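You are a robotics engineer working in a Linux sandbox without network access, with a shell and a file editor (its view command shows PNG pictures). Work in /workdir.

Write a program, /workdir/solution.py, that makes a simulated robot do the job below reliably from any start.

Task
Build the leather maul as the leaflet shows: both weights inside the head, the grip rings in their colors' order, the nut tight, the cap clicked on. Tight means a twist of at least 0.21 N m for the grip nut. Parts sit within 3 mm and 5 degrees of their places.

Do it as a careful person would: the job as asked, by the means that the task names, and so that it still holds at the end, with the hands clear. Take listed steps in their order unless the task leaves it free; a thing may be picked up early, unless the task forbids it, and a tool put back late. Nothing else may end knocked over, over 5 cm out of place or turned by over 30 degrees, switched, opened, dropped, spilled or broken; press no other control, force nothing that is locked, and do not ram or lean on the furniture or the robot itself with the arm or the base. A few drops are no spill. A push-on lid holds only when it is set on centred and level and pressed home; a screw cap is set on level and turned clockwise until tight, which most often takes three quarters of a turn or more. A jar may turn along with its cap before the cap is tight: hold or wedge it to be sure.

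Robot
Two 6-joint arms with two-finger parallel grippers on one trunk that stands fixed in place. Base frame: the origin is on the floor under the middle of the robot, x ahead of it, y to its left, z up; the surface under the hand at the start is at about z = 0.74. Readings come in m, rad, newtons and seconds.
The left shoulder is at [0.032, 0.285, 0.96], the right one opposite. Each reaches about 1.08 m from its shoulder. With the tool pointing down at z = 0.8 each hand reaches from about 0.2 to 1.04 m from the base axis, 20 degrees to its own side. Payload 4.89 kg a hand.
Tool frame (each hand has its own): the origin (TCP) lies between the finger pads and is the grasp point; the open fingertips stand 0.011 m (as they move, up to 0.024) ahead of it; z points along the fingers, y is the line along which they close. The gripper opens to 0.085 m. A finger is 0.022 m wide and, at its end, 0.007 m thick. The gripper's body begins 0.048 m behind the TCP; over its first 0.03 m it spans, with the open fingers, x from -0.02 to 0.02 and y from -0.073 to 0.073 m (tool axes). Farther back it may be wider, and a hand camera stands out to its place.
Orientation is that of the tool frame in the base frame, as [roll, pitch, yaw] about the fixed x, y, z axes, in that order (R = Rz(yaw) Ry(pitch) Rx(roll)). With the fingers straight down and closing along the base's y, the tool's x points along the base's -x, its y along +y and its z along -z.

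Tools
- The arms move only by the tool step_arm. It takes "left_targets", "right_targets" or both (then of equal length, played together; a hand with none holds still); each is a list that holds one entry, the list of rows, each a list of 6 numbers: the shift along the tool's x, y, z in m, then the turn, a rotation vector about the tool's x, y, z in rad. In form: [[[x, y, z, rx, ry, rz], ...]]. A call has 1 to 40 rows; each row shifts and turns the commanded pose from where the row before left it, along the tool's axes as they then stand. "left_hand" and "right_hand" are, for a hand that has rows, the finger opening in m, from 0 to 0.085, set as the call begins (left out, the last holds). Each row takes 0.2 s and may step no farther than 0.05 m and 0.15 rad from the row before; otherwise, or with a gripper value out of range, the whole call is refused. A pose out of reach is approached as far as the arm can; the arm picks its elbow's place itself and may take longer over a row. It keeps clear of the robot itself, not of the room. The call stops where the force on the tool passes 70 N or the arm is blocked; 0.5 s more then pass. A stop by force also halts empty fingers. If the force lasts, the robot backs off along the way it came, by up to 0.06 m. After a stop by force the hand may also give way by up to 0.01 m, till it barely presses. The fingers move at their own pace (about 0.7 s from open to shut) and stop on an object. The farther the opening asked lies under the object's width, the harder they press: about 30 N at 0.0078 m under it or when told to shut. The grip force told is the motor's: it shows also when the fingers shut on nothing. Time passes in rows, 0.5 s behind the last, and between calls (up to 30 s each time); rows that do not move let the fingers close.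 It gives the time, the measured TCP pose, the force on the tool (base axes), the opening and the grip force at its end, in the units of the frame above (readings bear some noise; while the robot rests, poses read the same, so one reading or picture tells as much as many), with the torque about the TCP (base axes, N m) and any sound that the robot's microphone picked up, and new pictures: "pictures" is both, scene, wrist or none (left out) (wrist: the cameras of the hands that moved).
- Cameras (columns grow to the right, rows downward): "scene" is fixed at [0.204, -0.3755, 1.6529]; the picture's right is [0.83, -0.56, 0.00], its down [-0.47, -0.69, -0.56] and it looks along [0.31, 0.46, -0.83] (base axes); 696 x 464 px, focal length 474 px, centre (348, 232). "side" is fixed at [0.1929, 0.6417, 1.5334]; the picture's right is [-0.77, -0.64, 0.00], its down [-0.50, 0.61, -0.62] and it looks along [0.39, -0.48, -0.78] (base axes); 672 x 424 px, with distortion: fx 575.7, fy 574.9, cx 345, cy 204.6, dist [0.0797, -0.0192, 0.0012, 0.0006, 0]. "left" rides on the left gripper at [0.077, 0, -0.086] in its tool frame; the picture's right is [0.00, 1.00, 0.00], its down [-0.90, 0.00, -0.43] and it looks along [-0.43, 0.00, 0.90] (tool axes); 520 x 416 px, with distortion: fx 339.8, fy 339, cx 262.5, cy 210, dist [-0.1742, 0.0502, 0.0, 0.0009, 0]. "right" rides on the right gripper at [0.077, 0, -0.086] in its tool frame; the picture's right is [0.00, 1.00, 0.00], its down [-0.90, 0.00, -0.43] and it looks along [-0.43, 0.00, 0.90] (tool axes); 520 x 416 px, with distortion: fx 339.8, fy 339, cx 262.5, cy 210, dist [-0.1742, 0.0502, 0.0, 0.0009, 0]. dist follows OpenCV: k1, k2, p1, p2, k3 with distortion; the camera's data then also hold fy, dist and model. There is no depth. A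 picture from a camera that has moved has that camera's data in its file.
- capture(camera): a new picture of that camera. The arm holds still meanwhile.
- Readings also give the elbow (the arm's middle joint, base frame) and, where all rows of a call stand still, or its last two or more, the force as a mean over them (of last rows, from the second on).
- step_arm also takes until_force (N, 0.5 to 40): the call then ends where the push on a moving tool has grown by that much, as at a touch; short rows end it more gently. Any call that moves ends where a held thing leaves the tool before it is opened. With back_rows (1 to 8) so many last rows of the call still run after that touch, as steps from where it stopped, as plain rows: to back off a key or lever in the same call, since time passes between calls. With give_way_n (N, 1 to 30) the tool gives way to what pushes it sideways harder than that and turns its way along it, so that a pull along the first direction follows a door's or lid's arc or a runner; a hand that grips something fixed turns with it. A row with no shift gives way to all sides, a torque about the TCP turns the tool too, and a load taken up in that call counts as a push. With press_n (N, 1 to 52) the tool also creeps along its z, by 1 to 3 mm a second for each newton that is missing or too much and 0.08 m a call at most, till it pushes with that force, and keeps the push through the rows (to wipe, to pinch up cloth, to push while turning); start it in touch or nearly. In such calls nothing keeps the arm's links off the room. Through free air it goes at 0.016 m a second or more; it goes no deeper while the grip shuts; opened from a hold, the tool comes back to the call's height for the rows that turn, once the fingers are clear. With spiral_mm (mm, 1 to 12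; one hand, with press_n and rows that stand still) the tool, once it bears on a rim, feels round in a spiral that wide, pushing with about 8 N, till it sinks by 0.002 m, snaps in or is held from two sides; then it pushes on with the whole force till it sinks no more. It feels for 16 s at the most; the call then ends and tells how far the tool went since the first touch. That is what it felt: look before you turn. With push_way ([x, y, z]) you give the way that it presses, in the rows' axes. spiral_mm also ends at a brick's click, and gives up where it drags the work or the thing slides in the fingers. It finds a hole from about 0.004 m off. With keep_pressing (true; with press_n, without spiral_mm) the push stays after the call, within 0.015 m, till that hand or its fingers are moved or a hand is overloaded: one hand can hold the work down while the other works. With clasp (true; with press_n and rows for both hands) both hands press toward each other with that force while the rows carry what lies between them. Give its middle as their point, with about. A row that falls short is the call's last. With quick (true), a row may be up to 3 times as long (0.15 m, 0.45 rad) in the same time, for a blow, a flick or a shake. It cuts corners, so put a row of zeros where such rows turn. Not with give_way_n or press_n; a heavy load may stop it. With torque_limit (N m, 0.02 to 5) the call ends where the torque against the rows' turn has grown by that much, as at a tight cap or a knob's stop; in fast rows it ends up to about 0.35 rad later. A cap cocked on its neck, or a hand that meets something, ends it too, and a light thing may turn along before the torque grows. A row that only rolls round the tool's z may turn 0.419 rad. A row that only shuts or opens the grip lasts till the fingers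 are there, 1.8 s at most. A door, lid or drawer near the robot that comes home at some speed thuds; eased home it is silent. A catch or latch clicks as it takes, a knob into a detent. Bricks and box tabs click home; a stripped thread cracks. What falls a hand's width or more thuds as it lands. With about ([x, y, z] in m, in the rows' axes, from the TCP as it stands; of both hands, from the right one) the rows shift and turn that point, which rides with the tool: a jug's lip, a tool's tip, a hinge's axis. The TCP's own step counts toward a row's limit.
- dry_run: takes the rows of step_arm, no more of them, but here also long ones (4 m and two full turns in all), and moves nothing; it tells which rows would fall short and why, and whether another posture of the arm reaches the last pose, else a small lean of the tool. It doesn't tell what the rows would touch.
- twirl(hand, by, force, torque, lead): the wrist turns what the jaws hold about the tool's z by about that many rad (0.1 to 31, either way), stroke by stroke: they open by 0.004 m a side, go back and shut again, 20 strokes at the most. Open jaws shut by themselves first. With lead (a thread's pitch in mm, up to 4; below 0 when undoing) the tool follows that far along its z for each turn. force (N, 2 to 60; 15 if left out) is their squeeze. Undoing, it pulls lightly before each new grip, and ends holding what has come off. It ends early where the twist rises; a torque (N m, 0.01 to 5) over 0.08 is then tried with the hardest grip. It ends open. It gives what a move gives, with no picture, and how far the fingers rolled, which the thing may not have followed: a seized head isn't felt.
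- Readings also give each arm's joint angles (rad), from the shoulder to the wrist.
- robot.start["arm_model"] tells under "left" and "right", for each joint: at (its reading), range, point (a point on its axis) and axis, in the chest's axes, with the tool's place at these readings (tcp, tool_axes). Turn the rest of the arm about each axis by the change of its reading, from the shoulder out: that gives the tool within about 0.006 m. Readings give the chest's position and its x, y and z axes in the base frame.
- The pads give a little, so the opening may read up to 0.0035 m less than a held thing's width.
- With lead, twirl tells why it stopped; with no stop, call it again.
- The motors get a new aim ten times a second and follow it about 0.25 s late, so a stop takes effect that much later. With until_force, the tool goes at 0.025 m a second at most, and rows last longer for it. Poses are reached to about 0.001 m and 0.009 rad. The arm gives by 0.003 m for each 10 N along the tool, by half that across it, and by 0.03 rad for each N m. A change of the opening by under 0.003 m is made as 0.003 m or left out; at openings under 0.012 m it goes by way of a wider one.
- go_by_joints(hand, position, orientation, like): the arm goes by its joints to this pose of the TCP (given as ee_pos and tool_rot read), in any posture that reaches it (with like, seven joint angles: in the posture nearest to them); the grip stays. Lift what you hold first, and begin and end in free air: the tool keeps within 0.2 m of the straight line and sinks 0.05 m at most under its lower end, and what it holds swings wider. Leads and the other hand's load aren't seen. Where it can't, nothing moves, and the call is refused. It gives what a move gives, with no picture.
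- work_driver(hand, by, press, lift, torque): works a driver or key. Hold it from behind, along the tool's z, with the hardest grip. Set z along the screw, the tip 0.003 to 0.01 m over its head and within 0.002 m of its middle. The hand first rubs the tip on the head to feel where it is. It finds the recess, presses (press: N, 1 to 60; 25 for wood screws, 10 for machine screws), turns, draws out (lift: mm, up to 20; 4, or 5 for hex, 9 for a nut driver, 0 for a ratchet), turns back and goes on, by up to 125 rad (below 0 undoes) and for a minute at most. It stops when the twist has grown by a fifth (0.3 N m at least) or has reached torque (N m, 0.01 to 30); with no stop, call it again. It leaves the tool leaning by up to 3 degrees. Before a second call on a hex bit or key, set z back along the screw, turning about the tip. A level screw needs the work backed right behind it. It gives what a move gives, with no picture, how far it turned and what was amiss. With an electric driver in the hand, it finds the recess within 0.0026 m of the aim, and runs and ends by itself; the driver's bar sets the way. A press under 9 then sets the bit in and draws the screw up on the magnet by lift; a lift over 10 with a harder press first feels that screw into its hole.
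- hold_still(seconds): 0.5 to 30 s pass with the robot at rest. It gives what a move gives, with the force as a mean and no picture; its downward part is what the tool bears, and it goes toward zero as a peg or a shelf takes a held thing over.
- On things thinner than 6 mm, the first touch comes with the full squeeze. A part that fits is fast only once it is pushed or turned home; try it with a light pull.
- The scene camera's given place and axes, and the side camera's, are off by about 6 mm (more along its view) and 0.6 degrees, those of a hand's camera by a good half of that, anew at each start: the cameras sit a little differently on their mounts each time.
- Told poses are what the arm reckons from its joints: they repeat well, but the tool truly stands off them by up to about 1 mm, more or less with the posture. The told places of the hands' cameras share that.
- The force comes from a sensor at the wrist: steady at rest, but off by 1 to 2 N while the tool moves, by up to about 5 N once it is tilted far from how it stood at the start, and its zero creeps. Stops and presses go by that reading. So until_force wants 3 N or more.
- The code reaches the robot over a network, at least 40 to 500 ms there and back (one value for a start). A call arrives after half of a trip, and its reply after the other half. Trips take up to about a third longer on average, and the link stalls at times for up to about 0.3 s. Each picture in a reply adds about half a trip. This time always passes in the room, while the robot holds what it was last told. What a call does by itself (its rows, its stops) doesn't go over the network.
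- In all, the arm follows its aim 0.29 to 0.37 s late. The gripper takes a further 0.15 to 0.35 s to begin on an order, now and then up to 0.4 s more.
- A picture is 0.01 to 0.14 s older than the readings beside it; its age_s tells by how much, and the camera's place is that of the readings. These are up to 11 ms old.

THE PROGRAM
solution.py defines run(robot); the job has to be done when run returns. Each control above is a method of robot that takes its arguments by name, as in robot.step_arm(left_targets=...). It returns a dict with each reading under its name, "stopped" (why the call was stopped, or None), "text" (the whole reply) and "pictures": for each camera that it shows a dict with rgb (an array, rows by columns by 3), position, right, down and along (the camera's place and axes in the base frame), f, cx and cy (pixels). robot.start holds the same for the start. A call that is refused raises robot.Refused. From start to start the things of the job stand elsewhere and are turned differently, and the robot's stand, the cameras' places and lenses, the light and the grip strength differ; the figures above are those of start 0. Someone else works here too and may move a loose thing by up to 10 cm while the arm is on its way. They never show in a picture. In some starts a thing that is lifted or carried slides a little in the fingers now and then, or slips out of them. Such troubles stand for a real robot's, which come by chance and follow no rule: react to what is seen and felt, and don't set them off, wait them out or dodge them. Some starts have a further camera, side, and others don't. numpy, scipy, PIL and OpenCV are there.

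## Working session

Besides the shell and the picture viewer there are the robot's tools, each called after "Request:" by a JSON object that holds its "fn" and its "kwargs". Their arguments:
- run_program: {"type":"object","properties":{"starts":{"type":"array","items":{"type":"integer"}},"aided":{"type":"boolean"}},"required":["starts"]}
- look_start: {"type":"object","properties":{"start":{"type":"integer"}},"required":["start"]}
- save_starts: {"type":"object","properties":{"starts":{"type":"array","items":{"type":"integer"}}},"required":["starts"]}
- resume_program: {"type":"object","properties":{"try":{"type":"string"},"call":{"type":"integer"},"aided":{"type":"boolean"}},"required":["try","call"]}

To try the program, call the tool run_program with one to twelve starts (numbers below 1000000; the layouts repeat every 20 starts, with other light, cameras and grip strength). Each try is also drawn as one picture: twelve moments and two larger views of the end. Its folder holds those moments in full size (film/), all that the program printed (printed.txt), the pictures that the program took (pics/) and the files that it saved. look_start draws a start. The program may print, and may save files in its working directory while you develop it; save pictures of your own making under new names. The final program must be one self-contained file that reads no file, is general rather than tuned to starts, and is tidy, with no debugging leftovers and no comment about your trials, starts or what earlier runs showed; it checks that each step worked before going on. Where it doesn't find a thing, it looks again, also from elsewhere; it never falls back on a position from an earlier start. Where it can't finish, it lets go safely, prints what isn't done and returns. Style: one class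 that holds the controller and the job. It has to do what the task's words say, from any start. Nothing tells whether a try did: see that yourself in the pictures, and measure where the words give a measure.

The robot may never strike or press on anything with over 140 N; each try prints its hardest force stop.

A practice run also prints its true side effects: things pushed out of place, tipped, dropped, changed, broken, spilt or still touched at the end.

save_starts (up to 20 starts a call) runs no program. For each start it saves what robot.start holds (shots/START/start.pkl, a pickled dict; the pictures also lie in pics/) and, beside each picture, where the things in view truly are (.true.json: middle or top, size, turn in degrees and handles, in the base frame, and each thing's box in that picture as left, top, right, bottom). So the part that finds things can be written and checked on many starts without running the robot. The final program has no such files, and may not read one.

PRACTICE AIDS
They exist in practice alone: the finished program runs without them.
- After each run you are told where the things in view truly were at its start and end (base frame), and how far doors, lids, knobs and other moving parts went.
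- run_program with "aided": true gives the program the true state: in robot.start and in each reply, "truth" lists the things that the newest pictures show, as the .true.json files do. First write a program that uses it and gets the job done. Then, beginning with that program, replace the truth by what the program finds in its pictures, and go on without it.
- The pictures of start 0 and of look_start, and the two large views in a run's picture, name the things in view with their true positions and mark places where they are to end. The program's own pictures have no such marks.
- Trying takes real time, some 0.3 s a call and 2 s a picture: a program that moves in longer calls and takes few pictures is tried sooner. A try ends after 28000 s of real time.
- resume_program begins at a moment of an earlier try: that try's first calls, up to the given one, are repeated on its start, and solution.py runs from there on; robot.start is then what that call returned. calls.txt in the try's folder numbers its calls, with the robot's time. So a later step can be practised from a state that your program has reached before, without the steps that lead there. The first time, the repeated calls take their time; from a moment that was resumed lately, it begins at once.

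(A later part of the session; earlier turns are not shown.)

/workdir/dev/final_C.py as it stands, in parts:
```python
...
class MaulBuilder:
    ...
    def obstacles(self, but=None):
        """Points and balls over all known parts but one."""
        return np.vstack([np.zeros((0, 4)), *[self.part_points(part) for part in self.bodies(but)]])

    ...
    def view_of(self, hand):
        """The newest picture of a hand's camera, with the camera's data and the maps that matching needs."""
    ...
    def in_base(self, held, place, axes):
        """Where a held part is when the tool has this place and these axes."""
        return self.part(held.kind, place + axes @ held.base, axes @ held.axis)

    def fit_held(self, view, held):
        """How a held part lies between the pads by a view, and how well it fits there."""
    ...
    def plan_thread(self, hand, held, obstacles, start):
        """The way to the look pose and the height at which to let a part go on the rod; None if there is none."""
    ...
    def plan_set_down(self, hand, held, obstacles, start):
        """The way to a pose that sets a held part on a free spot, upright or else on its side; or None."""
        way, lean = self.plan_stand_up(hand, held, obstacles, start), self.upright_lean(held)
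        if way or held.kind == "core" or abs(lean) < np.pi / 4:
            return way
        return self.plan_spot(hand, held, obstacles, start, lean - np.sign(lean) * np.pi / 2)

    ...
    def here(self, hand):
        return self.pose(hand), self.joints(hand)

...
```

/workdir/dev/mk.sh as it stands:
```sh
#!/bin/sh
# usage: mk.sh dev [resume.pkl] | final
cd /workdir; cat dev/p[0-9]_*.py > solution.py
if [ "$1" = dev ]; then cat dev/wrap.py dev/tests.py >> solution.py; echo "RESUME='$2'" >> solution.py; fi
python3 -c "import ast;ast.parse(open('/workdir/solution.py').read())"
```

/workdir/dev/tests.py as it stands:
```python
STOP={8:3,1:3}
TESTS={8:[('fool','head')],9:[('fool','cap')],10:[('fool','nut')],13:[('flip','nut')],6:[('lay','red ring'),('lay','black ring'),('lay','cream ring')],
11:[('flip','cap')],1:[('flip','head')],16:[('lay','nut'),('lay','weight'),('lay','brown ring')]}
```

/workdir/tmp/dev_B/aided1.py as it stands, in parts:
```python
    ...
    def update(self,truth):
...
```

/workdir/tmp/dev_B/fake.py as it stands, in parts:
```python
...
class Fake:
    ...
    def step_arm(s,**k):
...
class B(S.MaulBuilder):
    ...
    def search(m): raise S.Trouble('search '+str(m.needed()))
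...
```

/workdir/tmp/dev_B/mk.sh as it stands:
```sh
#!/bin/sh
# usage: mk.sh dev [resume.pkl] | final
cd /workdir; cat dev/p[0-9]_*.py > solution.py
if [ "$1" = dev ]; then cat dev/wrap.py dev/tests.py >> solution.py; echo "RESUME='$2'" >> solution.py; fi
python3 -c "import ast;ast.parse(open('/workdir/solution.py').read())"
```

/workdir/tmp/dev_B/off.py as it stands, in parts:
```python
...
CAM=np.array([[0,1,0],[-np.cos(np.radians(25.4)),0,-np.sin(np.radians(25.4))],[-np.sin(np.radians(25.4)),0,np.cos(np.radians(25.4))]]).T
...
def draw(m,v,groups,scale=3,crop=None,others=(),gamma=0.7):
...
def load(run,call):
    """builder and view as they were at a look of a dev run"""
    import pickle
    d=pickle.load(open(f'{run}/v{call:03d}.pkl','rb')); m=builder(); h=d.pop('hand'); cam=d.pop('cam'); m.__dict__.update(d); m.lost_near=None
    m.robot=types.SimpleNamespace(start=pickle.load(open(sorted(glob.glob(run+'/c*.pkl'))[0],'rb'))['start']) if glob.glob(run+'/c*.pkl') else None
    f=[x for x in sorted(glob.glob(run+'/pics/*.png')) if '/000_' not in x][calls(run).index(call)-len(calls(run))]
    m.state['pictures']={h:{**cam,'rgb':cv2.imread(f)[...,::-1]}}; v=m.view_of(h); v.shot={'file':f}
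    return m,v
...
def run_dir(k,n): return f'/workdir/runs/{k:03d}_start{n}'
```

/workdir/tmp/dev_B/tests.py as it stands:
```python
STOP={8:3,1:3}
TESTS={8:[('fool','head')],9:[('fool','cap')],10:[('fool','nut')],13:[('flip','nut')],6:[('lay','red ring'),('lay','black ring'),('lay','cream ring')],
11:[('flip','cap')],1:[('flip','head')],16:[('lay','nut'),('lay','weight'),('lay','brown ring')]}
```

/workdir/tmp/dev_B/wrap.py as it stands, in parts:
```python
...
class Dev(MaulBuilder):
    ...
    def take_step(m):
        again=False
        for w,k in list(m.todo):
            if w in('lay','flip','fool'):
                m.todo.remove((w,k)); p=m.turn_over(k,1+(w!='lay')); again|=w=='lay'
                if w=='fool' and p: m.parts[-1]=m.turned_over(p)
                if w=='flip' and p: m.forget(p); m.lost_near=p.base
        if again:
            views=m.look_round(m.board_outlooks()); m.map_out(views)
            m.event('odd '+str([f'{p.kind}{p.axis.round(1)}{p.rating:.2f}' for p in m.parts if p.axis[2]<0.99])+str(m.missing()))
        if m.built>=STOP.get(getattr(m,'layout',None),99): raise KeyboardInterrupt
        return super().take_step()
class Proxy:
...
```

```bash
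cd /workdir/runs/028_start315 && ls pics | grep png | sed -n 40,66p | tr '\n' ' '; cat pics/050_*.json | head -c 700; cat /workdir/dev/mont.py
```

```text
159_right.png 169_right.png 171_right.png 185_right.png 187_right.png 191_right.png 194_right.png 199_right.png 207_right.png 210_left.png 213_left.png 216_right.png 219_left.png 222_left.png 224_left.png 226_left.png 228_left.png 230_left.png 234_right.png 236_right.png 238_right.png 240_right.png 243_right.png 245_right.png 247_right.png 250_left.png 252_left.png import sys,cv2,numpy as np
def mont(files,out,cols=3,scale=1.0,crop=None):
    ims=[]
    for f in files:
        im=cv2.imread(f) if isinstance(f,str) else f
        if crop: im=im[crop[1]:crop[3],crop[0]:crop[2]]
        im=cv2.resize(im,None,fx=scale,fy=scale,interpolation=cv2.INTER_CUBIC if scale>1 else cv2.INTER_AREA)
        if isinstance(f,str): cv2.putText(im,f.split('/')[-1][:-4],(3,12),0,0.4,(0,255,255),1)
        ims.append(im)
    H=max(i.shape[0] for i in ims);W=max(i.shape[1] for i in ims)
    rows=(len(ims)+cols-1)//cols
    o=np.zeros((rows*H,cols*W,3),np.uint8)
    for k,i in enumerate(ims): o[k//cols*H:k//cols*H+i.shape[0],k%cols*W:k%cols*W+i.shape[1]]=i
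    cv2.imwrite(out,o)
if __name__=='__main__':
    out,cols,scale=sys.argv[1],int(sys.argv[2]),float(sys.argv[3]); fs=sys.argv[4:]; crop=None
    if ',' in fs[0]: crop=[int(v) for v in fs[0].split(',')]; fs=fs[1:]
    mont(fs,out,cols,scale,crop)cat: 'pics/050_*.json': No such file or directory
```

```bash
cd /workdir/runs/028_start315 && ls pics | grep png | tr '\n' ' ' | cut -c1-900; echo; python3 /workdir/dev/mont.py /workdir/tmp/m.png 4 0.75 $(ls pics/*.png | awk -F'[/_]' '$2>=125 && $2<=187'); cat pics/159_right.json
```

```text
000_left.png 000_right.png 000_scene.png 000_side.png 004_left.png 006_left.png 009_left.png 011_left.png 016_right.png 018_right.png 021_right.png 023_right.png 038_left.png 040_left.png 046_left.png 055_left.png 059_left.png 061_left.png 066_left.png 074_left.png 078_left.png 081_left.png 085_left.png 094_left.png 098_left.png 100_left.png 104_left.png 108_left.png 113_left.png 118_right.png 120_right.png 124_right.png 131_right.png 135_right.png 137_right.png 142_right.png 148_right.png 152_right.png 154_right.png 159_right.png 169_right.png 171_right.png 185_right.png 187_right.png 191_right.png 194_right.png 199_right.png 207_right.png 210_left.png 213_left.png 216_right.png 219_left.png 222_left.png 224_left.png 226_left.png 228_left.png 230_left.png 234_right.png 236_right.png 238_right.png 240_right.png 243_right.png 245_right.png 247_right.png 250_left.png 252_left.png 254_left.

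{"position": [0.5446, 0.1901, 1.1158], "right": [0.2632, 0.9647, -0.0022], "down": [0.8722, -0.237, 0.4278], "along": [0.4121, -0.1145, -0.9039], "f": 339.8, "cx": 262.5, "cy": 210.0, "fy": 339.0, "dist": [-0.1742, 0.0502, 0.0, 0.0009, 0], "model": "radial", "age_s": 0.039}
```

View /workdir/tmp/m.png

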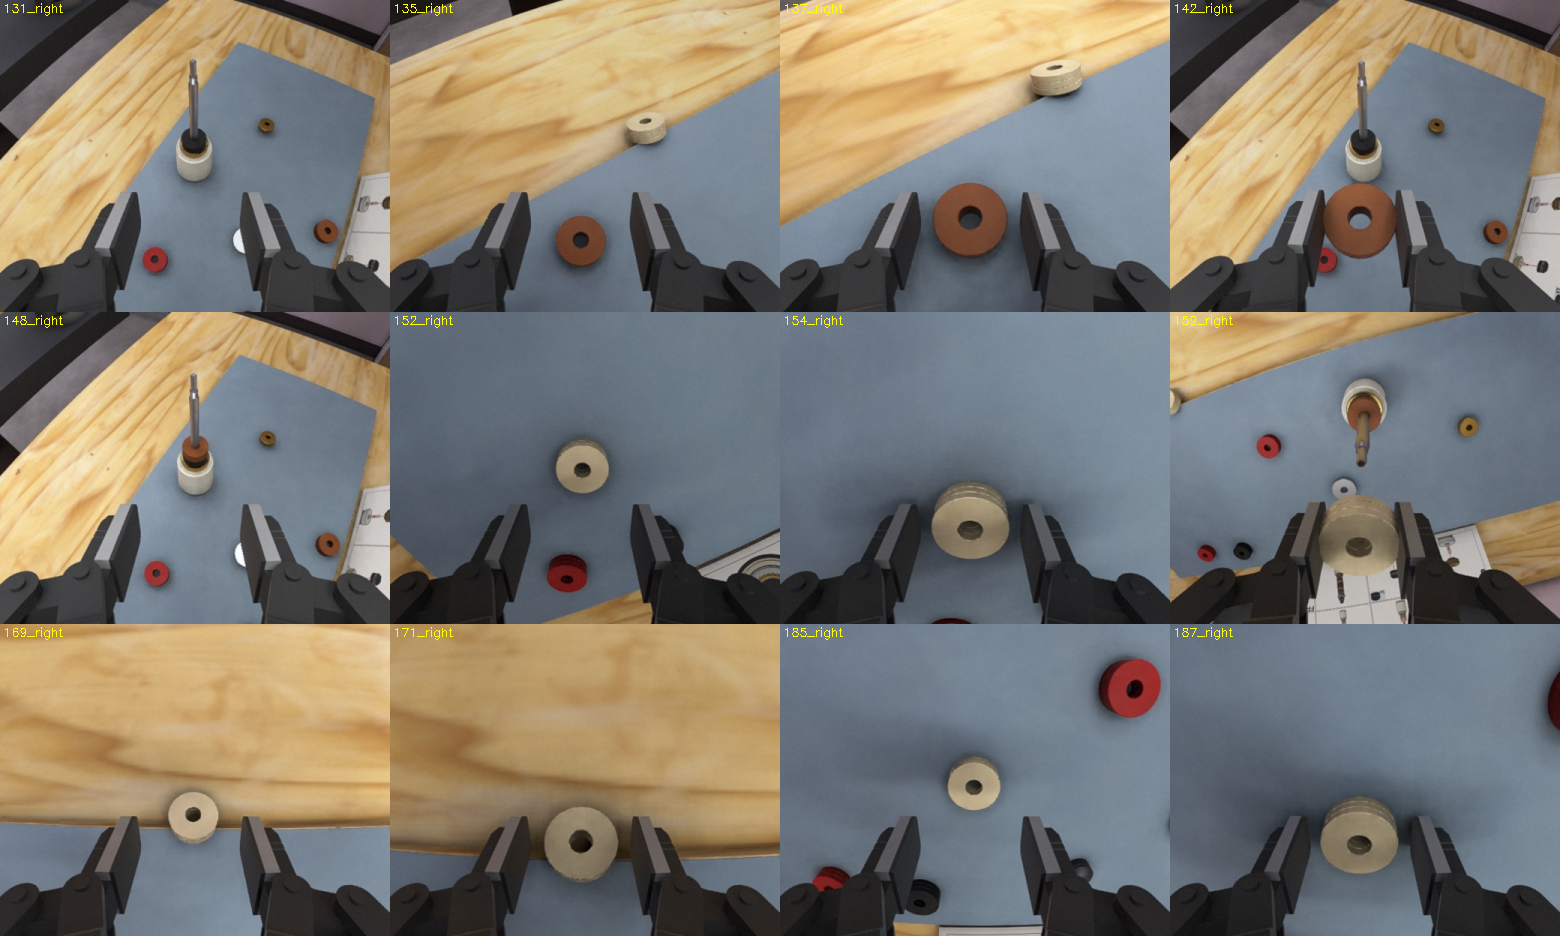

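```bash
cd /workdir/runs/028_start315 && ls pics | grep png | tail -3; tail -3 calls.txt; head -30 calls.txt | tr '\n' ';'; echo; sed -n 100,126p calls.txt | tr '\n' ';'; echo; ls film; python3 /workdir/dev/mont.py /workdir/tmp/m.png 4 0.75 $(ls pics/*.png | awk -F'[/_]' '$2>=188 && $2<=222')
```

```text
431_left.png
433_left.png
435_left.png
384 1205.2 s step_arm
385 1206.2 s step_arm
386 1222.7 s step_arm
1 2.6 s step_arm;2 5.7 s step_arm;3 6.7 s step_arm;4 8.6 s step_arm;5 9.6 s step_arm;6 13.0 s step_arm;7 14.0 s step_arm;8 17.4 s step_arm;9 18.4 s step_arm;10 21.8 s step_arm;11 24.8 s step_arm;12 25.8 s step_arm;13 27.4 s step_arm;14 28.5 s step_arm;15 31.7 s step_arm;16 32.8 s step_arm;17 36.3 s step_arm;18 37.3 s step_arm;19 70.5 s step_arm;20 79.4 s step_arm;21 81.0 s step_arm;22 84.5 s step_arm;23 86.5 s step_arm;24 99.3 s step_arm;25 103.3 s step_arm;26 111.8 s step_arm;27 112.8 s step_arm;28 116.7 s step_arm;29 117.6 s step_arm;30 119.1 s step_arm;
100 323.4 s step_arm;101 325.0 s step_arm;102 326.6 s step_arm;103 328.2 s step_arm;104 329.2 s step_arm;105 336.1 s step_arm;106 344.7 s step_arm;107 345.7 s step_arm;108 349.5 s step_arm;109 350.4 s step_arm;110 351.9 s step_arm;111 353.5 s step_arm;112 357.7 s step_arm;113 358.8 s step_arm;114 361.1 s step_arm;115 368.1 s step_arm;116 369.7 s step_arm;117 371.3 s step_arm;118 372.9 s step_arm;119 373.9 s step_arm;120 377.9 s step_arm;121 386.4 s step_arm;122 387.4 s step_arm;123 391.4 s step_arm;124 392.4 s step_arm;125 394.0 s step_arm;126 395.8 s step_arm;
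00_0s.png
01_25s.png
02_99s.png
03_138s.png
04_209s.png
05_266s.png
06_378s.png
07_479s.png
08_672s.png
09_847s.png
10_1133s.png
11_1223s.png
```

View /workdir/tmp/m.png

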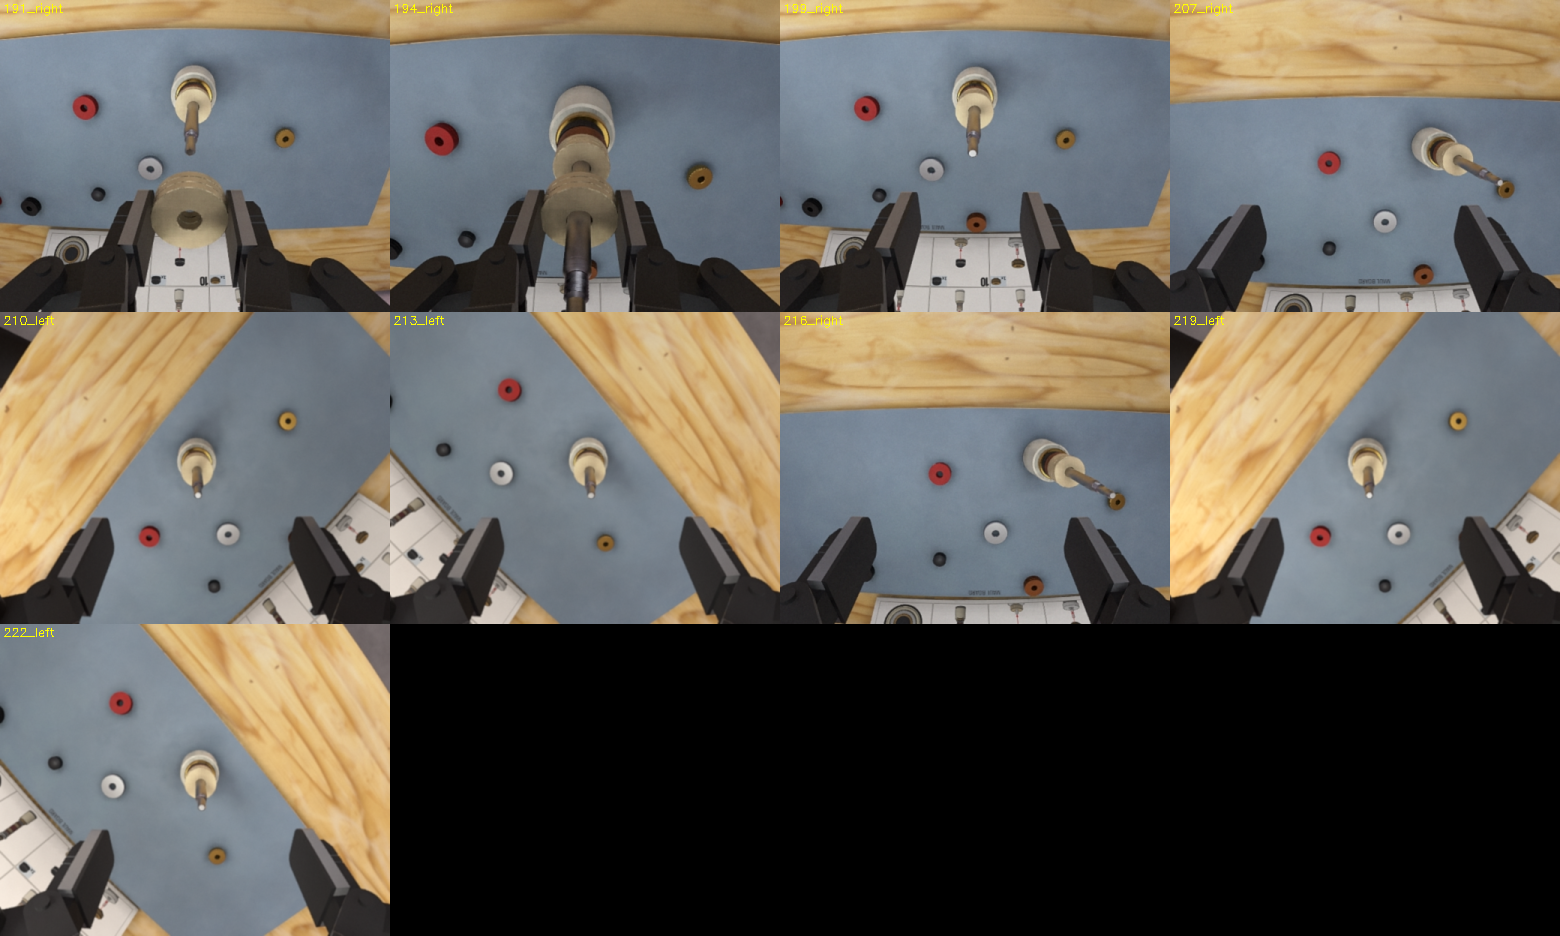

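```bash
cd /workdir && cat > solution.py <<'E'
def run(robot):
    print(robot.start["text"])
    print(robot.start["stopped"])
E
```

```text
(no output)
```

Request:
{"fn": "resume_program", "kwargs": {"try": "runs/028_start315", "call": 133}}

```text
start 315: the program ran to its end; ended at 412 s after 0 calls; force stops 0; side effects: none; picture: runs/029_start315/film.png
truly, at the start (base frame, m): maul core middle [0.604, 0.175, 0.863], turned 115.0 degrees; maul weight middle [0.56, 0.056, 0.762], turned -168.0 degrees; maul weight middle [0.625, 0.295, 0.762], turned -90.0 degrees; maul head middle [0.571, 0.445, 0.782], turned 126.0 degrees; brass collar middle [0.716, 0.206, 0.757], turned 11.0 degrees; black grip ring middle [0.809, -0.122, 0.759], turned 59.0 degrees; brown grip ring middle [0.579, -0.208, 0.759], turned -180.0 degrees; cream grip ring middle [0.718, -0.141, 0.759], turned -16.0 degrees; red grip ring middle [0.631, 0.02, 0.759], turned -27.0 degrees; red grip ring middle [0.799, -0.204, 0.759], turned -161.0 degrees; cream grip ring middle [0.522, -0.109, 0.755], turned -50.0 degrees; brown grip ring middle [0.832, 0.176, 0.759], turned 127.0 degrees; black grip ring middle [0.597, -0.259, 0.759], turned 167.0 degrees; pommel disc middle [0.729, 0.107, 0.757], turned 104.0 degrees; grip nut middle [0.677, 0.306, 0.759], turned -172.0 degrees; end cap middle [0.779, 0.014, 0.76], turned -158.0 degrees
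truly, at the end (base frame, m): maul core middle [0.605, 0.175, 0.863], turned 114.0 degrees; maul weight middle [0.605, 0.174, 0.77], turned -109.0 degrees; maul weight middle [0.605, 0.174, 0.79], turned -135.0 degrees; maul head middle [0.605, 0.174, 0.79], turned 126.0 degrees; brass collar middle [0.605, 0.175, 0.825], turned -3.0 degrees; black grip ring middle [0.809, -0.122, 0.759], turned 59.0 degrees; brown grip ring middle [0.605, 0.175, 0.85], turned 150.0 degrees; cream grip ring middle [0.605, 0.175, 0.864], turned 0.0 degrees; red grip ring middle [0.631, 0.02, 0.759], turned -27.0 degrees; red grip ring middle [0.799, -0.204, 0.759], turned -162.0 degrees; cream grip ring middle [0.522, -0.109, 0.755], turned -50.0 degrees; brown grip ring middle [0.832, 0.176, 0.759], turned 127.0 degrees; black grip ring middle [0.605, 0.174, 0.837], turned 128.0 degrees; pommel disc middle [0.729, 0.107, 0.757], turned 104.0 degrees; grip nut middle [0.677, 0.306, 0.759], turned -173.0 degrees; end cap middle [0.779, 0.014, 0.76], turned -158.0 degrees
time: 411.8
left_ee_pos: [0.5, 0.4703, 1.0692]
left_tool_rot: [3.14, -0.002, 3.14]
left_force: [0.0, 0.4, 0.1]
left_wrist_torque: [-0.03, 0.02, 0.01]
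left_opening: 0.0543
left_finger_force: 0.1
left_joint angles: [-0.419, -0.15, 0.0, 1.897, 1.747, 1.574, -0.421]
left_elbow: [0.005, 0.388, 1.3801]
right_ee_pos: [0.605, 0.1743, 1.0287]
right_tool_rot: [3.14, -0.002, 2.885]
right_force: [0.2, 0.1, -0.1]
right_wrist_torque: [0.0, 0.03, -0.03]
right_opening: 0.0475
right_finger_force: 0.0
right_joint angles: [0.661, 0.794, 0.0, 0.745, 1.539, 1.569, 0.918]
right_elbow: [0.295, -0.2281, 1.258]
right joints allow a turn about the tool's z of: [2.094, -3.84]
chest position: [0.0001, -0.0001, 0.96]
chest axes: [[1.0, 0.0, -0.0001], [0.0, 1.0, -0.0001], [0.0001, 0.0001, 1.0]]
None
```

```bash
cd /workdir && printf 'STOP={15:7}\nTESTS={}\n' > dev/tests.py && python3 - <<'E'
p='/workdir/dev/wrap.py'
s=open(p).read()
s=s.replace("        if m.built>=STOP.get(getattr(m,'layout',None),99): raise KeyboardInterrupt\n","        if m.built>=STOP.get(getattr(m,'layout',None),99) or m.calls>MAXCALLS: raise KeyboardInterrupt\n")
open(p,'w').write(s)
E
echo 'MAXCALLS=133' >> dev/tests.py; sh dev/mk.sh dev; tail -5 solution.py
```

```text
    print('built',m.built,'tight',m.tight,'t',round(m.state['time']),'cpu',round(time.process_time()),'; '.join(m.events)[:900])
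STOP={15:7}
TESTS={}
MAXCALLS=133
RESUME=''
```

Request:
{"fn": "run_program", "kwargs": {"starts": [315], "aided": true}}

```text
start 315: the program ran to its end; ended at 405 s after 134 calls; force stops 0; side effects: none; picture: runs/030_start315/film.png
truly, at the start (base frame, m): maul core middle [0.604, 0.175, 0.863], turned 115.0 degrees; maul weight middle [0.56, 0.056, 0.762], turned -168.0 degrees; maul weight middle [0.625, 0.295, 0.762], turned -90.0 degrees; maul head middle [0.571, 0.445, 0.782], turned 126.0 degrees; brass collar middle [0.716, 0.206, 0.757], turned 11.0 degrees; black grip ring middle [0.809, -0.122, 0.759], turned 59.0 degrees; brown grip ring middle [0.579, -0.208, 0.759], turned -180.0 degrees; cream grip ring middle [0.718, -0.141, 0.759], turned -16.0 degrees; red grip ring middle [0.631, 0.02, 0.759], turned -27.0 degrees; red grip ring middle [0.799, -0.204, 0.759], turned -161.0 degrees; cream grip ring middle [0.522, -0.109, 0.755], turned -50.0 degrees; brown grip ring middle [0.832, 0.176, 0.759], turned 127.0 degrees; black grip ring middle [0.597, -0.259, 0.759], turned 167.0 degrees; pommel disc middle [0.729, 0.107, 0.757], turned 104.0 degrees; grip nut middle [0.677, 0.306, 0.759], turned -172.0 degrees; end cap middle [0.779, 0.014, 0.76], turned -158.0 degrees
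truly, at the end (base frame, m): maul core middle [0.605, 0.173, 0.863], turned 114.0 degrees; maul weight middle [0.605, 0.173, 0.77], turned -108.0 degrees; maul weight middle [0.606, 0.173, 0.79], turned -135.0 degrees; maul head middle [0.605, 0.173, 0.79], turned 141.0 degrees; brass collar middle [0.606, 0.173, 0.825], turned -3.0 degrees; black grip ring middle [0.809, -0.122, 0.759], turned 59.0 degrees; brown grip ring middle [0.606, 0.173, 0.85], turned 157.0 degrees; cream grip ring middle [0.606, 0.173, 0.864], turned 3.0 degrees; red grip ring middle [0.631, 0.02, 0.759], turned -27.0 degrees; red grip ring middle [0.799, -0.204, 0.759], turned -161.0 degrees; cream grip ring middle [0.522, -0.109, 0.755], turned -50.0 degrees; brown grip ring middle [0.832, 0.176, 0.759], turned 127.0 degrees; black grip ring middle [0.606, 0.173, 0.837], turned 129.0 degrees; pommel disc middle [0.729, 0.107, 0.757], turned 104.0 degrees; grip nut middle [0.677, 0.306, 0.759], turned -172.0 degrees; end cap middle [0.779, 0.014, 0.76], turned -158.0 degrees
built 7 tight False t 405 cpu 62 top 0.7522
```

```bash
cd /workdir && tail -42 runs/030_start315/log.txt | cut -c1-260; sed -n 118,134p runs/030_start315/calls.txt | tr '\n' ';'
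```

```text
[101 320s]     r 4  [ 0.6123  0.1616  1.0288 -1.0513  0.902 ] F [-1.3, 0.4, 0.3] tq -0.14 op 0.0475 0.1 
[102 322s]     r 4  [ 0.6871  0.0315  1.0283 -1.0469  0.93  ] F [-1.1, 0.2, 1.1] tq -0.13 op 0.0475 0.0 
[103 323s] maul True 0.66 moved [ 0.3 -0.6  0. ] err [ 0.9 -0.5  0.2] tilt 0.0/0
[103 323s] seat black ring 0.78 -1.2 0.0768 err [-0.1 -0.5 -1.4] tilt 0.0/0
[103 323s] ===== pick brown ring right [-30.  53.] [ 0.58   -0.2087  0.7522] [0. 0. 1.]
[104 328s]     r 7  [ 0.5918 -0.2147  1.0291 -0.5285  0.929 ] F [-0.7, 1.2, 0.6] tq 0.04 op 0.0475 0.0 
[105 336s]     r 39 {'until_force': 8} [ 0.5902 -0.2141  0.8373 -0.5141  0.918 ] F [-0.4, 0.6, 1.8] tq 0.0 op 0.0475 0.2 
[106 337s] review brown ring 0.8145886376346217 err [ 0.7 -0.3 -0.2] tilt 0.0/0
[107 341s]     r 13 {'until_force': 8} [ 0.5903 -0.2145  0.7762 -0.5241  0.929 ] F [-0.5, 0.2, 1.7] tq -0.04 op 0.0475 0.0 
[108 342s] review brown ring 0.786978664625701 err [ 0.3 -0.3 -0.2] tilt 0.0/0
[109 343s]     r 1 {'until_force': 8} [ 0.5894 -0.215   0.7774 -0.5241  0.926 ] F [-1.1, 0.8, 0.8] tq -0.01 op 0.0475 0.1 
[110 345s]     r 2  [ 0.5895 -0.215   0.7774 -0.5241  0.926 ] F [-1.1, 0.6, 1.0] tq -0.03 op 0.0341 28.1 
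[111 350s]     r 12  [ 0.6878  0.0323  1.0275 -1.0453  0.928 ] F [-0.8, 0.1, 1.6] tq -0.11 op 0.0337 27.5 
[112 351s] held 0.79 slid [-0.5 -0.  -0.8] err [ 0.6 -0.4  0.1] tilt 0.3/1
[112 351s] maul True 0.66 moved [ 0.1 -0.2  0. ] err [ 0.9 -0.7  0.2] tilt 0.0/0
[113 353s]     r 5  [ 0.6118  0.1632  1.0115 -1.0463  0.921 ] F [-1.1, -0.7, 1.0] tq -0.18 op 0.0337 27.9 
[114 360s]     r 30 {'until_force': 4.0} [ 0.6116  0.1628  0.869  -1.0473  0.921 ] F [-1.3, 0.3, 2.9] tq -0.16 op 0.0337 27.6 stopped in row 30 (right hand): the force on the tool changed by as much as was asked; the commanded pose now lies on the row's line, 
[114 360s] lower met 0.3 aim 0.0913
[115 362s]     r 2  [ 0.612   0.1619  0.8691 -1.0473  0.921 ] F [-1.1, 0.3, 1.8] tq -0.13 op 0.0475 0.0 
[116 364s]     r 4  [ 0.6118  0.1623  1.0293 -1.0477  0.92  ] F [-1.3, 0.7, 0.2] tq -0.14 op 0.0475 0.1 
[117 365s]     r 4  [ 0.6866  0.0316  1.029  -1.0525  0.925 ] F [-0.8, 0.8, 1.4] tq -0.07 op 0.0475 0.0 
[118 366s] maul True 0.67 moved [0.2 0.  0. ] err [ 1.1 -0.7  0.2] tilt 0.0/0
[118 366s] seat brown ring 0.80 -0.4 0.0909 err [ 0.1 -0.7 -0.2] tilt 0.0/0
[118 366s] ===== pick cream ring right [-30.   0.] [ 0.7188 -0.1414  0.7522] [0. 0. 1.]
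[119 370s]     r 10  [ 0.7189 -0.1415  1.0291 -0.5256  0.007 ] F [0.5, 0.2, 1.4] tq -0.02 op 0.0475 0.1 
[120 379s]     r 39 {'until_force': 8} [ 0.7193 -0.1417  0.8378 -0.5256 -0.009 ] F [0.1, 0.7, 0.7] tq 0.0 op 0.0475 0.1 
[121 380s] review cream ring 0.8059448910305627 err [ 0.7 -0.6 -0.2] tilt 0.0/0
[122 383s]     r 13 {'until_force': 8} [ 0.7185 -0.1411  0.7776 -0.5256  0.003 ] F [-0.2, -0.2, 0.5] tq -0.04 op 0.0475 0.0 
[123 384s] review cream ring 0.791469760459092 err [ 1.1 -0.3 -0.2] tilt 0.0/0
[124 386s]     r 1 {'until_force': 8} [ 0.719  -0.1417  0.777  -0.5186 -0.    ] F [0.2, 0.5, 0.7] tq -0.03 op 0.0475 0.0 
[125 387s]     r 2  [ 0.719  -0.1418  0.7768 -0.5186 -0.    ] F [0.3, 0.2, 0.7] tq -0.03 op 0.0328 27.3 
[126 392s]     r 15  [ 0.6184  0.1707  1.0281 -0.2586  0.002 ] F [0.0, 0.0, -1.2] tq -0.02 op 0.0328 27.8 
[127 393s] held 0.62 slid [ 0.3 -0.1 -0.6] err [0.2 0.1 0.7] tilt 0.9/1
[127 393s] maul True 0.64 moved [0.2 0.3 0. ] err [ 1.3 -0.3  0.2] tilt 0.0/0
[128 394s]     r 2  [ 0.6065  0.1723  1.0106 -0.2616 -0.01  ] F [0.1, 0.8, 0.6] tq -0.02 op 0.0328 27.6 
[129 398s]     r 17 {'until_force': 4.0} [ 0.6062  0.1729  0.9276 -0.2617 -0.018 ] F [-0.4, 0.2, -0.2] tq -0.03 op 0.0328 27.5 
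[129 398s] lower met None aim 0.1527
[131 401s]     r 2  [ 0.6062  0.173   0.9278 -0.2617 -0.018 ] F [-0.2, 0.2, 0.3] tq -0.02 op 0.048 0.1 
[132 403s]     r 3  [ 0.6059  0.1729  1.0291 -0.2616 -0.018 ] F [0.3, 0.0, -0.4] tq -0.02 op 0.048 0.1 
[133 404s]     r 1  [ 0.6187  0.1691  1.0297 -0.2616  0.005 ] F [0.2, -0.1, 1.0] tq -0.03 op 0.048 0.1 
[134 405s] maul True 0.63 moved [-0.1  0.   0. ] err [ 1.2 -0.3  0.2] tilt 0.0/0
[134 405s] seat cream ring 0.61 -0.0 0.1047 err [ 0.2 -0.3 -0.5] tilt 0.0/0
118 366.3 s step_arm;119 370.0 s step_arm;120 378.6 s step_arm;121 379.6 s step_arm;122 383.4 s step_arm;123 384.4 s step_arm;124 385.8 s step_arm;125 387.4 s step_arm;126 391.6 s step_arm;127 392.6 s step_arm;128 394.4 s step_arm;129 398.5 s step_arm;130 399.6 s step_arm;131 401.4 s step_arm;132 402.9 s step_arm;133 403.8 s step_arm;134 404.8 s step_arm;
```

```bash
cd /workdir && cat > solution.py <<'E'
import pickle
def run(robot):
    print(robot.start["text"])
    print(robot.start["stopped"])
    pickle.dump({k:v for k,v in robot.start.items() if k!='pictures'},open('state.pkl','wb'))
    s=robot.step_arm(right_targets=[[[0,0,0,0,0,0]]*3],pictures='both')
    print(s['text'])
E
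```

```text
(no output)
```

Request:
{"fn": "resume_program", "kwargs": {"try": "runs/028_start315", "call": 130}}

```text
start 315: the program ran to its end; ended at 408 s after 1 calls; force stops 0; side effects: maul core is still touched; maul ring2 is still touched; picture: runs/031_start315/film.png
truly, at the start (base frame, m): maul core middle [0.604, 0.175, 0.863], turned 115.0 degrees; maul weight middle [0.56, 0.056, 0.762], turned -168.0 degrees; maul weight middle [0.625, 0.295, 0.762], turned -90.0 degrees; maul head middle [0.571, 0.445, 0.782], turned 126.0 degrees; brass collar middle [0.716, 0.206, 0.757], turned 11.0 degrees; black grip ring middle [0.809, -0.122, 0.759], turned 59.0 degrees; brown grip ring middle [0.579, -0.208, 0.759], turned -180.0 degrees; cream grip ring middle [0.718, -0.141, 0.759], turned -16.0 degrees; red grip ring middle [0.631, 0.02, 0.759], turned -27.0 degrees; red grip ring middle [0.799, -0.204, 0.759], turned -161.0 degrees; cream grip ring middle [0.522, -0.109, 0.755], turned -50.0 degrees; brown grip ring middle [0.832, 0.176, 0.759], turned 127.0 degrees; black grip ring middle [0.597, -0.259, 0.759], turned 167.0 degrees; pommel disc middle [0.729, 0.107, 0.757], turned 104.0 degrees; grip nut middle [0.677, 0.306, 0.759], turned -172.0 degrees; end cap middle [0.779, 0.014, 0.76], turned -158.0 degrees
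truly, at the end (base frame, m): maul core middle [0.605, 0.175, 0.863], turned 114.0 degrees; maul weight middle [0.605, 0.174, 0.77], turned -109.0 degrees; maul weight middle [0.605, 0.174, 0.79], turned -135.0 degrees; maul head middle [0.605, 0.174, 0.79], turned 126.0 degrees; brass collar middle [0.605, 0.175, 0.825], turned -3.0 degrees; black grip ring middle [0.809, -0.122, 0.759], turned 59.0 degrees; brown grip ring middle [0.605, 0.175, 0.85], turned 150.0 degrees; cream grip ring middle [0.605, 0.175, 0.916], turned 0.0 degrees; red grip ring middle [0.631, 0.02, 0.759], turned -27.0 degrees; red grip ring middle [0.799, -0.204, 0.759], turned -162.0 degrees; cream grip ring middle [0.522, -0.109, 0.755], turned -50.0 degrees; brown grip ring middle [0.832, 0.176, 0.759], turned 127.0 degrees; black grip ring middle [0.605, 0.174, 0.837], turned 128.0 degrees; pommel disc middle [0.729, 0.107, 0.757], turned 104.0 degrees; grip nut middle [0.677, 0.306, 0.759], turned -173.0 degrees; end cap middle [0.779, 0.014, 0.76], turned -158.0 degrees
time: 406.8
left_ee_pos: [0.4999, 0.4703, 1.0693]
left_tool_rot: [3.14, -0.002, 3.14]
left_force: [0.0, 0.2, -0.1]
left_wrist_torque: [0.0, 0.02, 0.01]
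left_opening: 0.0543
left_finger_force: 0.1
left_joint angles: [-0.419, -0.15, 0.0, 1.897, 1.747, 1.573, -0.421]
left_elbow: [0.005, 0.388, 1.3801]
right_ee_pos: [0.6058, 0.1746, 0.9257]
right_tool_rot: [3.138, 0.0, 2.885]
right_force: [-0.4, 0.1, 1.5]
right_wrist_torque: [-0.04, -0.04, -0.03]
right_opening: 0.0328
right_finger_force: 27.7
right_joint angles: [0.661, 0.824, 0.0, 0.956, 1.782, 1.569, 0.918]
right_elbow: [0.302, -0.2231, 1.249]
right joints allow a turn about the tool's z of: [2.094, -3.84]
chest position: [-0.0, -0.0001, 0.96]
chest axes: [[1.0, 0.0, 0.0], [0.0, 1.0, 0.0], [0.0, 0.0, 1.0]]
stopped in row 17 (right hand): the force on the tool changed by as much as was asked; the commanded pose now lies on the row's line, as far along as the tool got
stopped in row 17 (right hand): the force on the tool changed by as much as was asked; the commanded pose now lies on the row's line, as far along as the tool got
time: 408.2
left_ee_pos: [0.4999, 0.4703, 1.0693]
left_tool_rot: [3.14, -0.002, 3.14]
left_force: [-0.3, 0.2, 0.3]
left_mean force: [-0.32, 0.11, 0.1]
left_wrist_torque: [0.0, -0.02, 0.0]
left_opening: 0.0543
left_finger_force: 0.0
left_joint angles: [-0.419, -0.15, 0.0, 1.897, 1.747, 1.573, -0.421]
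left_elbow: [0.005, 0.388, 1.3801]
right_ee_pos: [0.6057, 0.1747, 0.9257]
right_tool_rot: [3.138, 0.0, 2.885]
right_force: [-0.2, 0.3, 0.6]
right_mean force: [-0.09, 0.17, 0.95]
right_wrist_torque: [-0.04, -0.02, -0.03]
right_opening: 0.0328
right_finger_force: 28.3
right_joint angles: [0.661, 0.824, 0.0, 0.956, 1.782, 1.569, 0.918]
right_elbow: [0.302, -0.2231, 1.249]
right joints allow a turn about the tool's z of: [2.094, -3.84]
chest position: [-0.0, -0.0001, 0.96]
chest axes: [[1.0, 0.0, 0.0], [0.0, 1.0, 0.0], [0.0, 0.0, 1.0]]
```

```bash
cd /workdir && cp dev/final_C.py solution.py && cat > tmp/t315.py <<'E'
import sys; sys.path.insert(0,'/workdir/dev')
from off import *
import pickle
m,v=load(run_dir(30,315),127)
h0=m.held['right']; print('as held',h0.base*1000,h0.axis)
h,s=m.fit_held(v,h0); print('rerun',h.base*1000,h.axis,s)
f='/workdir/runs/028_start315/pics/159_right.png'
c=json.load(open(f[:-4]+'.json')); A=np.array([c['right'],c['down'],c['along']]).T@CAM.T
m.state['right_tool_rot']=list(Rot.from_matrix(A).as_euler('xyz')); m.state['right_ee_pos']=np.array(c['position'])-A@m.eye['right']
m.state['pictures']={'right':{**c,'rgb':cv2.imread(f)[...,::-1]}}; v2=m.view_of('right'); v2.shot={'file':f}
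h2,s=m.fit_held(v2,h0); print('failed',h2.base*1000,h2.axis,s)
cv2.imwrite('/workdir/tmp/m.png',np.hstack([draw(m,v,[[m.in_base(h,*v.tool)]],4,(180,220,340,380)),draw(m,v2,[[m.in_base(h2,*v2.tool)]],4,(180,220,340,380))]))
st=pickle.load(open(glob.glob('/workdir/runs/031_start315/**/state.pkl',recursive=True)[0],'rb')); m.state.update(st)
for hh in (h,h2):
    m.held['right']=hh
    print('thread',m.plan_thread('right',hh,m.obstacles(),m.here('right')))
    print('set down',m.plan_set_down('right',hh,m.obstacles(),m.here('right')))
E
OMP_NUM_THREADS=1 python3 tmp/t315.py
```

```text
as held [ 0.21  0.   24.62] [-0.  0. -1.]
rerun [ 0.5  -0.09 24.07] [-0.01 -0.   -1.  ] 0.6154032949247632
failed [-0.11 -0.   16.23] [ 0.  0. -1.] 0.642806223150465
thread ([array([ 0.61,  0.17,  1.03, -0.26,  0.  ]), array([ 0.62,  0.17,  1.03, -0.26, -0.01]), array([ 0.62,  0.17,  1.03, -0.26, -0.01])], np.float64(0.15266000000000005))
set down [array([ 0.61,  0.17,  1.03, -0.26,  0.  ]), array([ 0.7 , -0.07,  1.03, -0.26, -0.01]), array([ 0.7 , -0.07,  0.78, -0.26, -0.01])]
thread None
set down None
```

View /workdir/tmp/m.png

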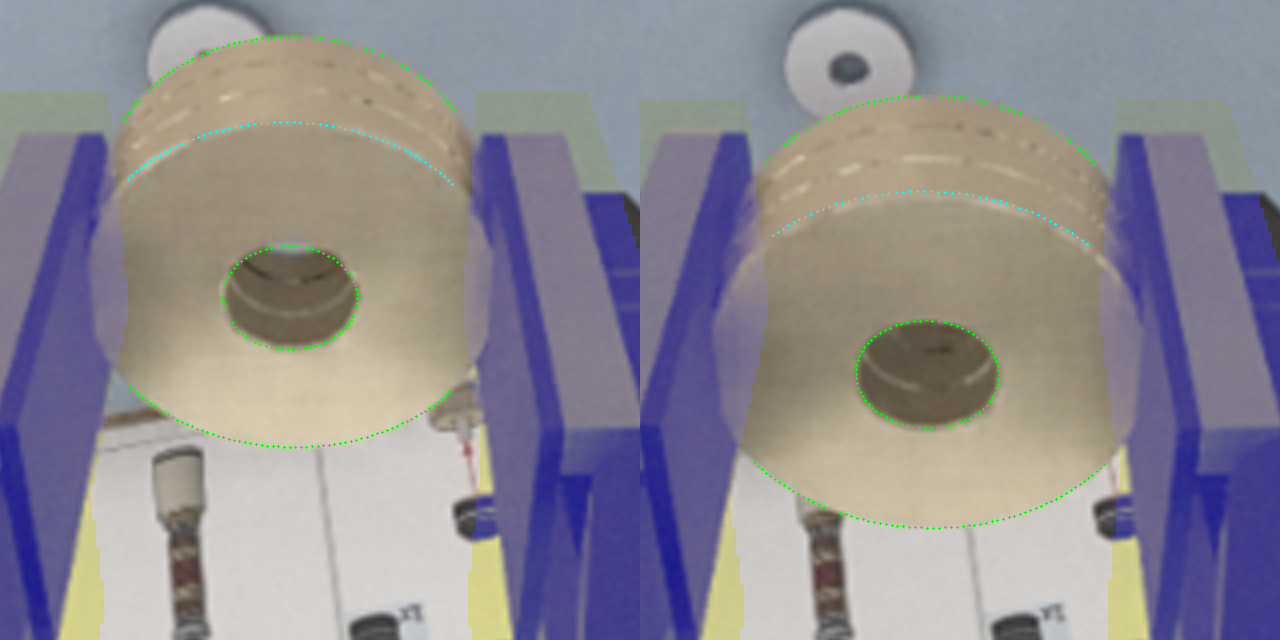

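```bash
cd /workdir && python3 - <<'E'
import glob,re,numpy as np
R=[]
for f in sorted(glob.glob('runs/*/log.txt')):
    k=None
    for l in open(f):
        m=re.search(r'===== pick (\D+?) (left|right) \[(.*?)\]',l)
        if m: k=m.group(1)+' '+m.group(3)
        m=re.search(r'held ([\d.]+) slid \[(.*?)\](.*)',l)
        if m: R.append((f[5:-8],k,float(m.group(1)),np.array(m.group(2).split(),float),m.group(3)))
d=np.array([np.linalg.norm(r[3]) for r in R]); print(len(R),len(set(r[0] for r in R)),np.percentile(d,[50,80,90,95,98]))
for r,x in zip(R,d):
    if x>2.2: print(r[0],r[1],r[2],r[3],r[4])
E
grep -n "def aim" -B2 -A24 dev/p6_job.py | head -40; grep -n "def plan_spot\|def set_down\|def take_step\|def needed" dev/p*_*.py; wc -l dev/fake.py; head -30 dev/fake.py
```

```text
711 56 [0.6164414  0.96436508 1.22474487 1.50166482 1.98661754]
013_start23 collar 60. 53. 0.74 [-2.4  0.3  3.9]  err [-1.6 -1.8 -4.2] tilt 2.8/0
013_start25 weight 30. 53. 0.74 [ 2.9  0.6 -2.6]  err [ 0.5  1.1 -0.8] tilt 1.2/2
013_start27 weight 15. 53. 0.68 [-2.   0.   1.2]  err [-0.3 -1.2 -1.5] tilt 0.8/1
013_start27 brown ring -120.   15. 0.7 [-0.3 -0.1 -3.8]  err [-0.1  0.3 -0.2] tilt 0.2/1
015_start59 brown ring 0. 0. 0.78 [ 4.2  0.1 -4.2]  err [ 0.7  0.1 -1. ] tilt 3.2/5
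026_start120 cream ring 0. 0. 0.66 [ 0.1  0.  -5. ]  err [ 0.2 -0.1  1.1] tilt 0.2/0
026_start120 pommel -60.  15. 0.7 [-0.2 -0.1  2.5]  err [-0.  -0.3  1.4] tilt 0.9/1
026_start129 head 15. 53. 0.47 [-6.6  0.   9. ]  err [-0.9 -3.  -1.4] tilt 1.5/4
026_start130 red ring -15.   0. 0.74 [ 0.1  0.4 -3.6]  err [ 0.3 -0.1 -1. ] tilt 0.7/0
026_start130 nut 0. 0. 0.53 [-2.6  0.3  3.4]  err [ 0.2 -0.2 -3.9] tilt 0.3/180
026_start136 red ring 15.  0. 0.73 [-0.7  0.1 -3.9]  err [0.8 0.8 0.1] tilt 1.0/0
027_start153 weight -45.  53. 0.75 [-0.4  0.1  2.4]  err [-0.6 -0.1 -0.2] tilt 3.3/3
107-    # --------------------------------------------------------------- the job
108-
109:    def aim(self, hand):
110-        """Takes the held part over the rod's tip and measures both; gives the yaw and the height to let go at."""
111-        for _ in range(3):
112-            plan = self.plan_thread(hand, self.held[hand], self.obstacles(), self.here(hand))
113-            if plan is None:
114-                break
115-            self.go(hand, plan[0])
116-            view, stood = self.look(hand), self.core.base
117-            self.check_hold(hand)
118-            held, score = self.fit_held(view, self.held[hand])
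119-            if score < 0.3:
120-                raise Trouble(f"the {held.kind} lies askew in the fingers")
121-            self.held[hand] = held
122-            if not self.fit_maul(view, [self.in_base(held, *view.tool)]):
123-                self.set_down(hand)
124-                self.find_maul()
125-                raise Trouble("the maul was not to be seen under the hand")
126-            if np.linalg.norm(self.core.base - stood) < 0.008:
127-                return plan[0][-1], plan[1]
128-        raise Trouble(f"the {ORDER[self.built]} could not be brought to the rod")
129-
130-    def lower(self, hand, yaw, height, aside=0.0):
131-        """Lowers the held part along the rod toward a height; gives the height at which it met something, or None."""
132-        held, off = self.held[hand], aside * np.r_[np.cos(yaw), np.sin(yaw), 0.0]
133-        heights = [HEIGHT["core"] + 0.005, height - (0.004 if height < self.seat(self.built) + 0.001 else 0.0)]
dev/p5_plan.py:114:    def plan_spot(self, hand, held, obstacles, start, lean):
dev/p6_job.py:67:    def set_down(self, hand):
dev/p6_job.py:292:    def needed(self):
dev/p6_job.py:298:    def take_step(self):
68 dev/fake.py
"""kinematic stand-in for the robot and the vision, to check planning without the simulator"""
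import pickle,json,glob,sys,time,numpy as np,types
sys.path.insert(0,'/workdir/dev')
from off import S,kind
from scipy.spatial.transform import Rotation as Rot
class Fake:
    class Refused(Exception): pass
    def __init__(s,n):
        s.start=pickle.load(open(f'/workdir/shots/{n}/start.pkl','rb')); th={}
        for f in glob.glob(f'/workdir/shots/{n}/pics/*.true.json'):
            for t in json.load(open(f))['things']: th[(t['name'],tuple(t['centre']))]=t
        s.truth=list(th.values()); s.st=dict(s.start); s.m=None; s.notes=[]
    def step_arm(s,**k):
        st=s.st=dict(s.st); st['text']='heard: snap'
        for h in('left','right'):
            if h+'_targets' not in k: continue
            p=np.array(st[h+'_ee_pos']);R=Rot.from_euler('xyz',st[h+'_tool_rot']).as_matrix(); q=np.array(st[h+'_joint angles'])
            rows=k[h+'_targets'][0]; assert 0<len(rows)<=40
            for r in rows:
                assert np.linalg.norm(r[:3])<=0.05 and np.linalg.norm(r[3:])<=0.15,r
                p=p+R@r[:3];R=R@Rot.from_rotvec(r[3:]).as_matrix()
                q2=s.m.solve(h,np.r_[p,np.arctan2(-R[0,1],R[1,1]),np.arctan2(R[2,0],-R[2,2])],q)
                if q2 is None: s.notes.append(f'unreachable {h} {p.round(2)}') if not s.notes or 'unreach' not in s.notes[-1] else 0
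                else: q=q2
            st[h+'_ee_pos']=list(p);st[h+'_tool_rot']=list(Rot.from_matrix(R).as_euler('xyz'));st[h+'_joint angles']=list(q)
            if h+'_hand' in k: st[h+'_opening']=k[h+'_hand'] or s.m.expect
            st['time']+=0.2*len(rows)+0.8
        return st
    def twirl(s,**k): return {**s.st,'text':'rose to the torque','fingers rolled':40}
class B(S.MaulBuilder):
```

```bash
cd /workdir && sed -n 30,68p dev/fake.py
```

```text
class B(S.MaulBuilder):
    def survey(m):
        st=m.robot.start; m.find_board([m.view_of(h) for h in S.HANDS])
        m.board.half=np.array([0.1625,0.4175]); m.look_round(m.board_outlooks())
        for t in m.robot.truth:
            k=kind(t['name'])
            if k not in S.HEIGHT: continue
            c=np.array(t['centre']); ax=S.UP
            if t['tilt']>60: a=m.rng.uniform(0,6.28) if k!='core' else m.rng.choice([1.57,-1.57])+m.rng.uniform(-.4,.4); ax=np.r_[np.cos(a),np.sin(a),0]
            elif t['tilt']>10: ax=np.array([-np.sin(.63),0,np.cos(.63)]); c[0]=m.board.centre[0]-m.board.half[0]-0.007
            if k=='core' and ax[2]<.5: c=c-0.107*ax
            m.enter(m.settled(k,c,ax))
        for k in m.missing():
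            m.robot.notes.append('added '+k); m.enter(m.settled(k,m.free_spots(0.03)[0],S.UP))
        m.shuffle()
    def shuffle(m): pass
    def look(m,h): return types.SimpleNamespace(tool=m.tool(h),hand=h)
    def review(m,v,t=None): return True
    def calibrate(m,h): pass
    def polish(m,v,p,*a,**k): m.expect=m.width(p.kind); return p
    def fit_held(m,v,h): return h,1
    def fit_maul(m,*a,**k): return True
    def rod_in_sight(m,h): return True
    def score(m,*a): return 1
    def height_on_rod(m,v,k,lo,hi): return lo,1
    def search(m): raise S.Trouble('search '+str(m.needed()))
    def tighten(m): m.expect=0.056; return super().tighten()
    def pick(m,p,h,w): m.robot.notes.append(f"{p.kind[:3]}{h[0].upper()}{np.degrees(w[-1][4]):.0f}"); return super().pick(p,h,w)
    def set_down(m,h): m.robot.notes.append('DOWN'); return super().set_down(h)
    def let_go(m): m.robot.notes.append('LETGO '+str(sys.exc_info()[1])); return super().let_go()
    def plan_thread(m,h,held,o,st):
        r=super().plan_thread(h,held,o,st)
        if r and h in m.held and held.kind in S.HEAVY and r[1]-m.seat(m.built)>0.001: m.robot.notes.append(f'fall{1000*(r[1]-m.seat(m.built)):.0f}')
        return r
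def go(n,cls=B,seed=0):
    r=Fake(n); m=cls(r); r.m=m; m.rng=np.random.default_rng(seed+n); t=time.time(); m.build()
    print(n,m.built,f"sim {r.st['time']:.0f} cpu {time.time()-t:.0f}",' '.join(r.notes),flush=True)
if __name__=='__main__':
    for n in map(int,sys.argv[1:]): go(n)
```

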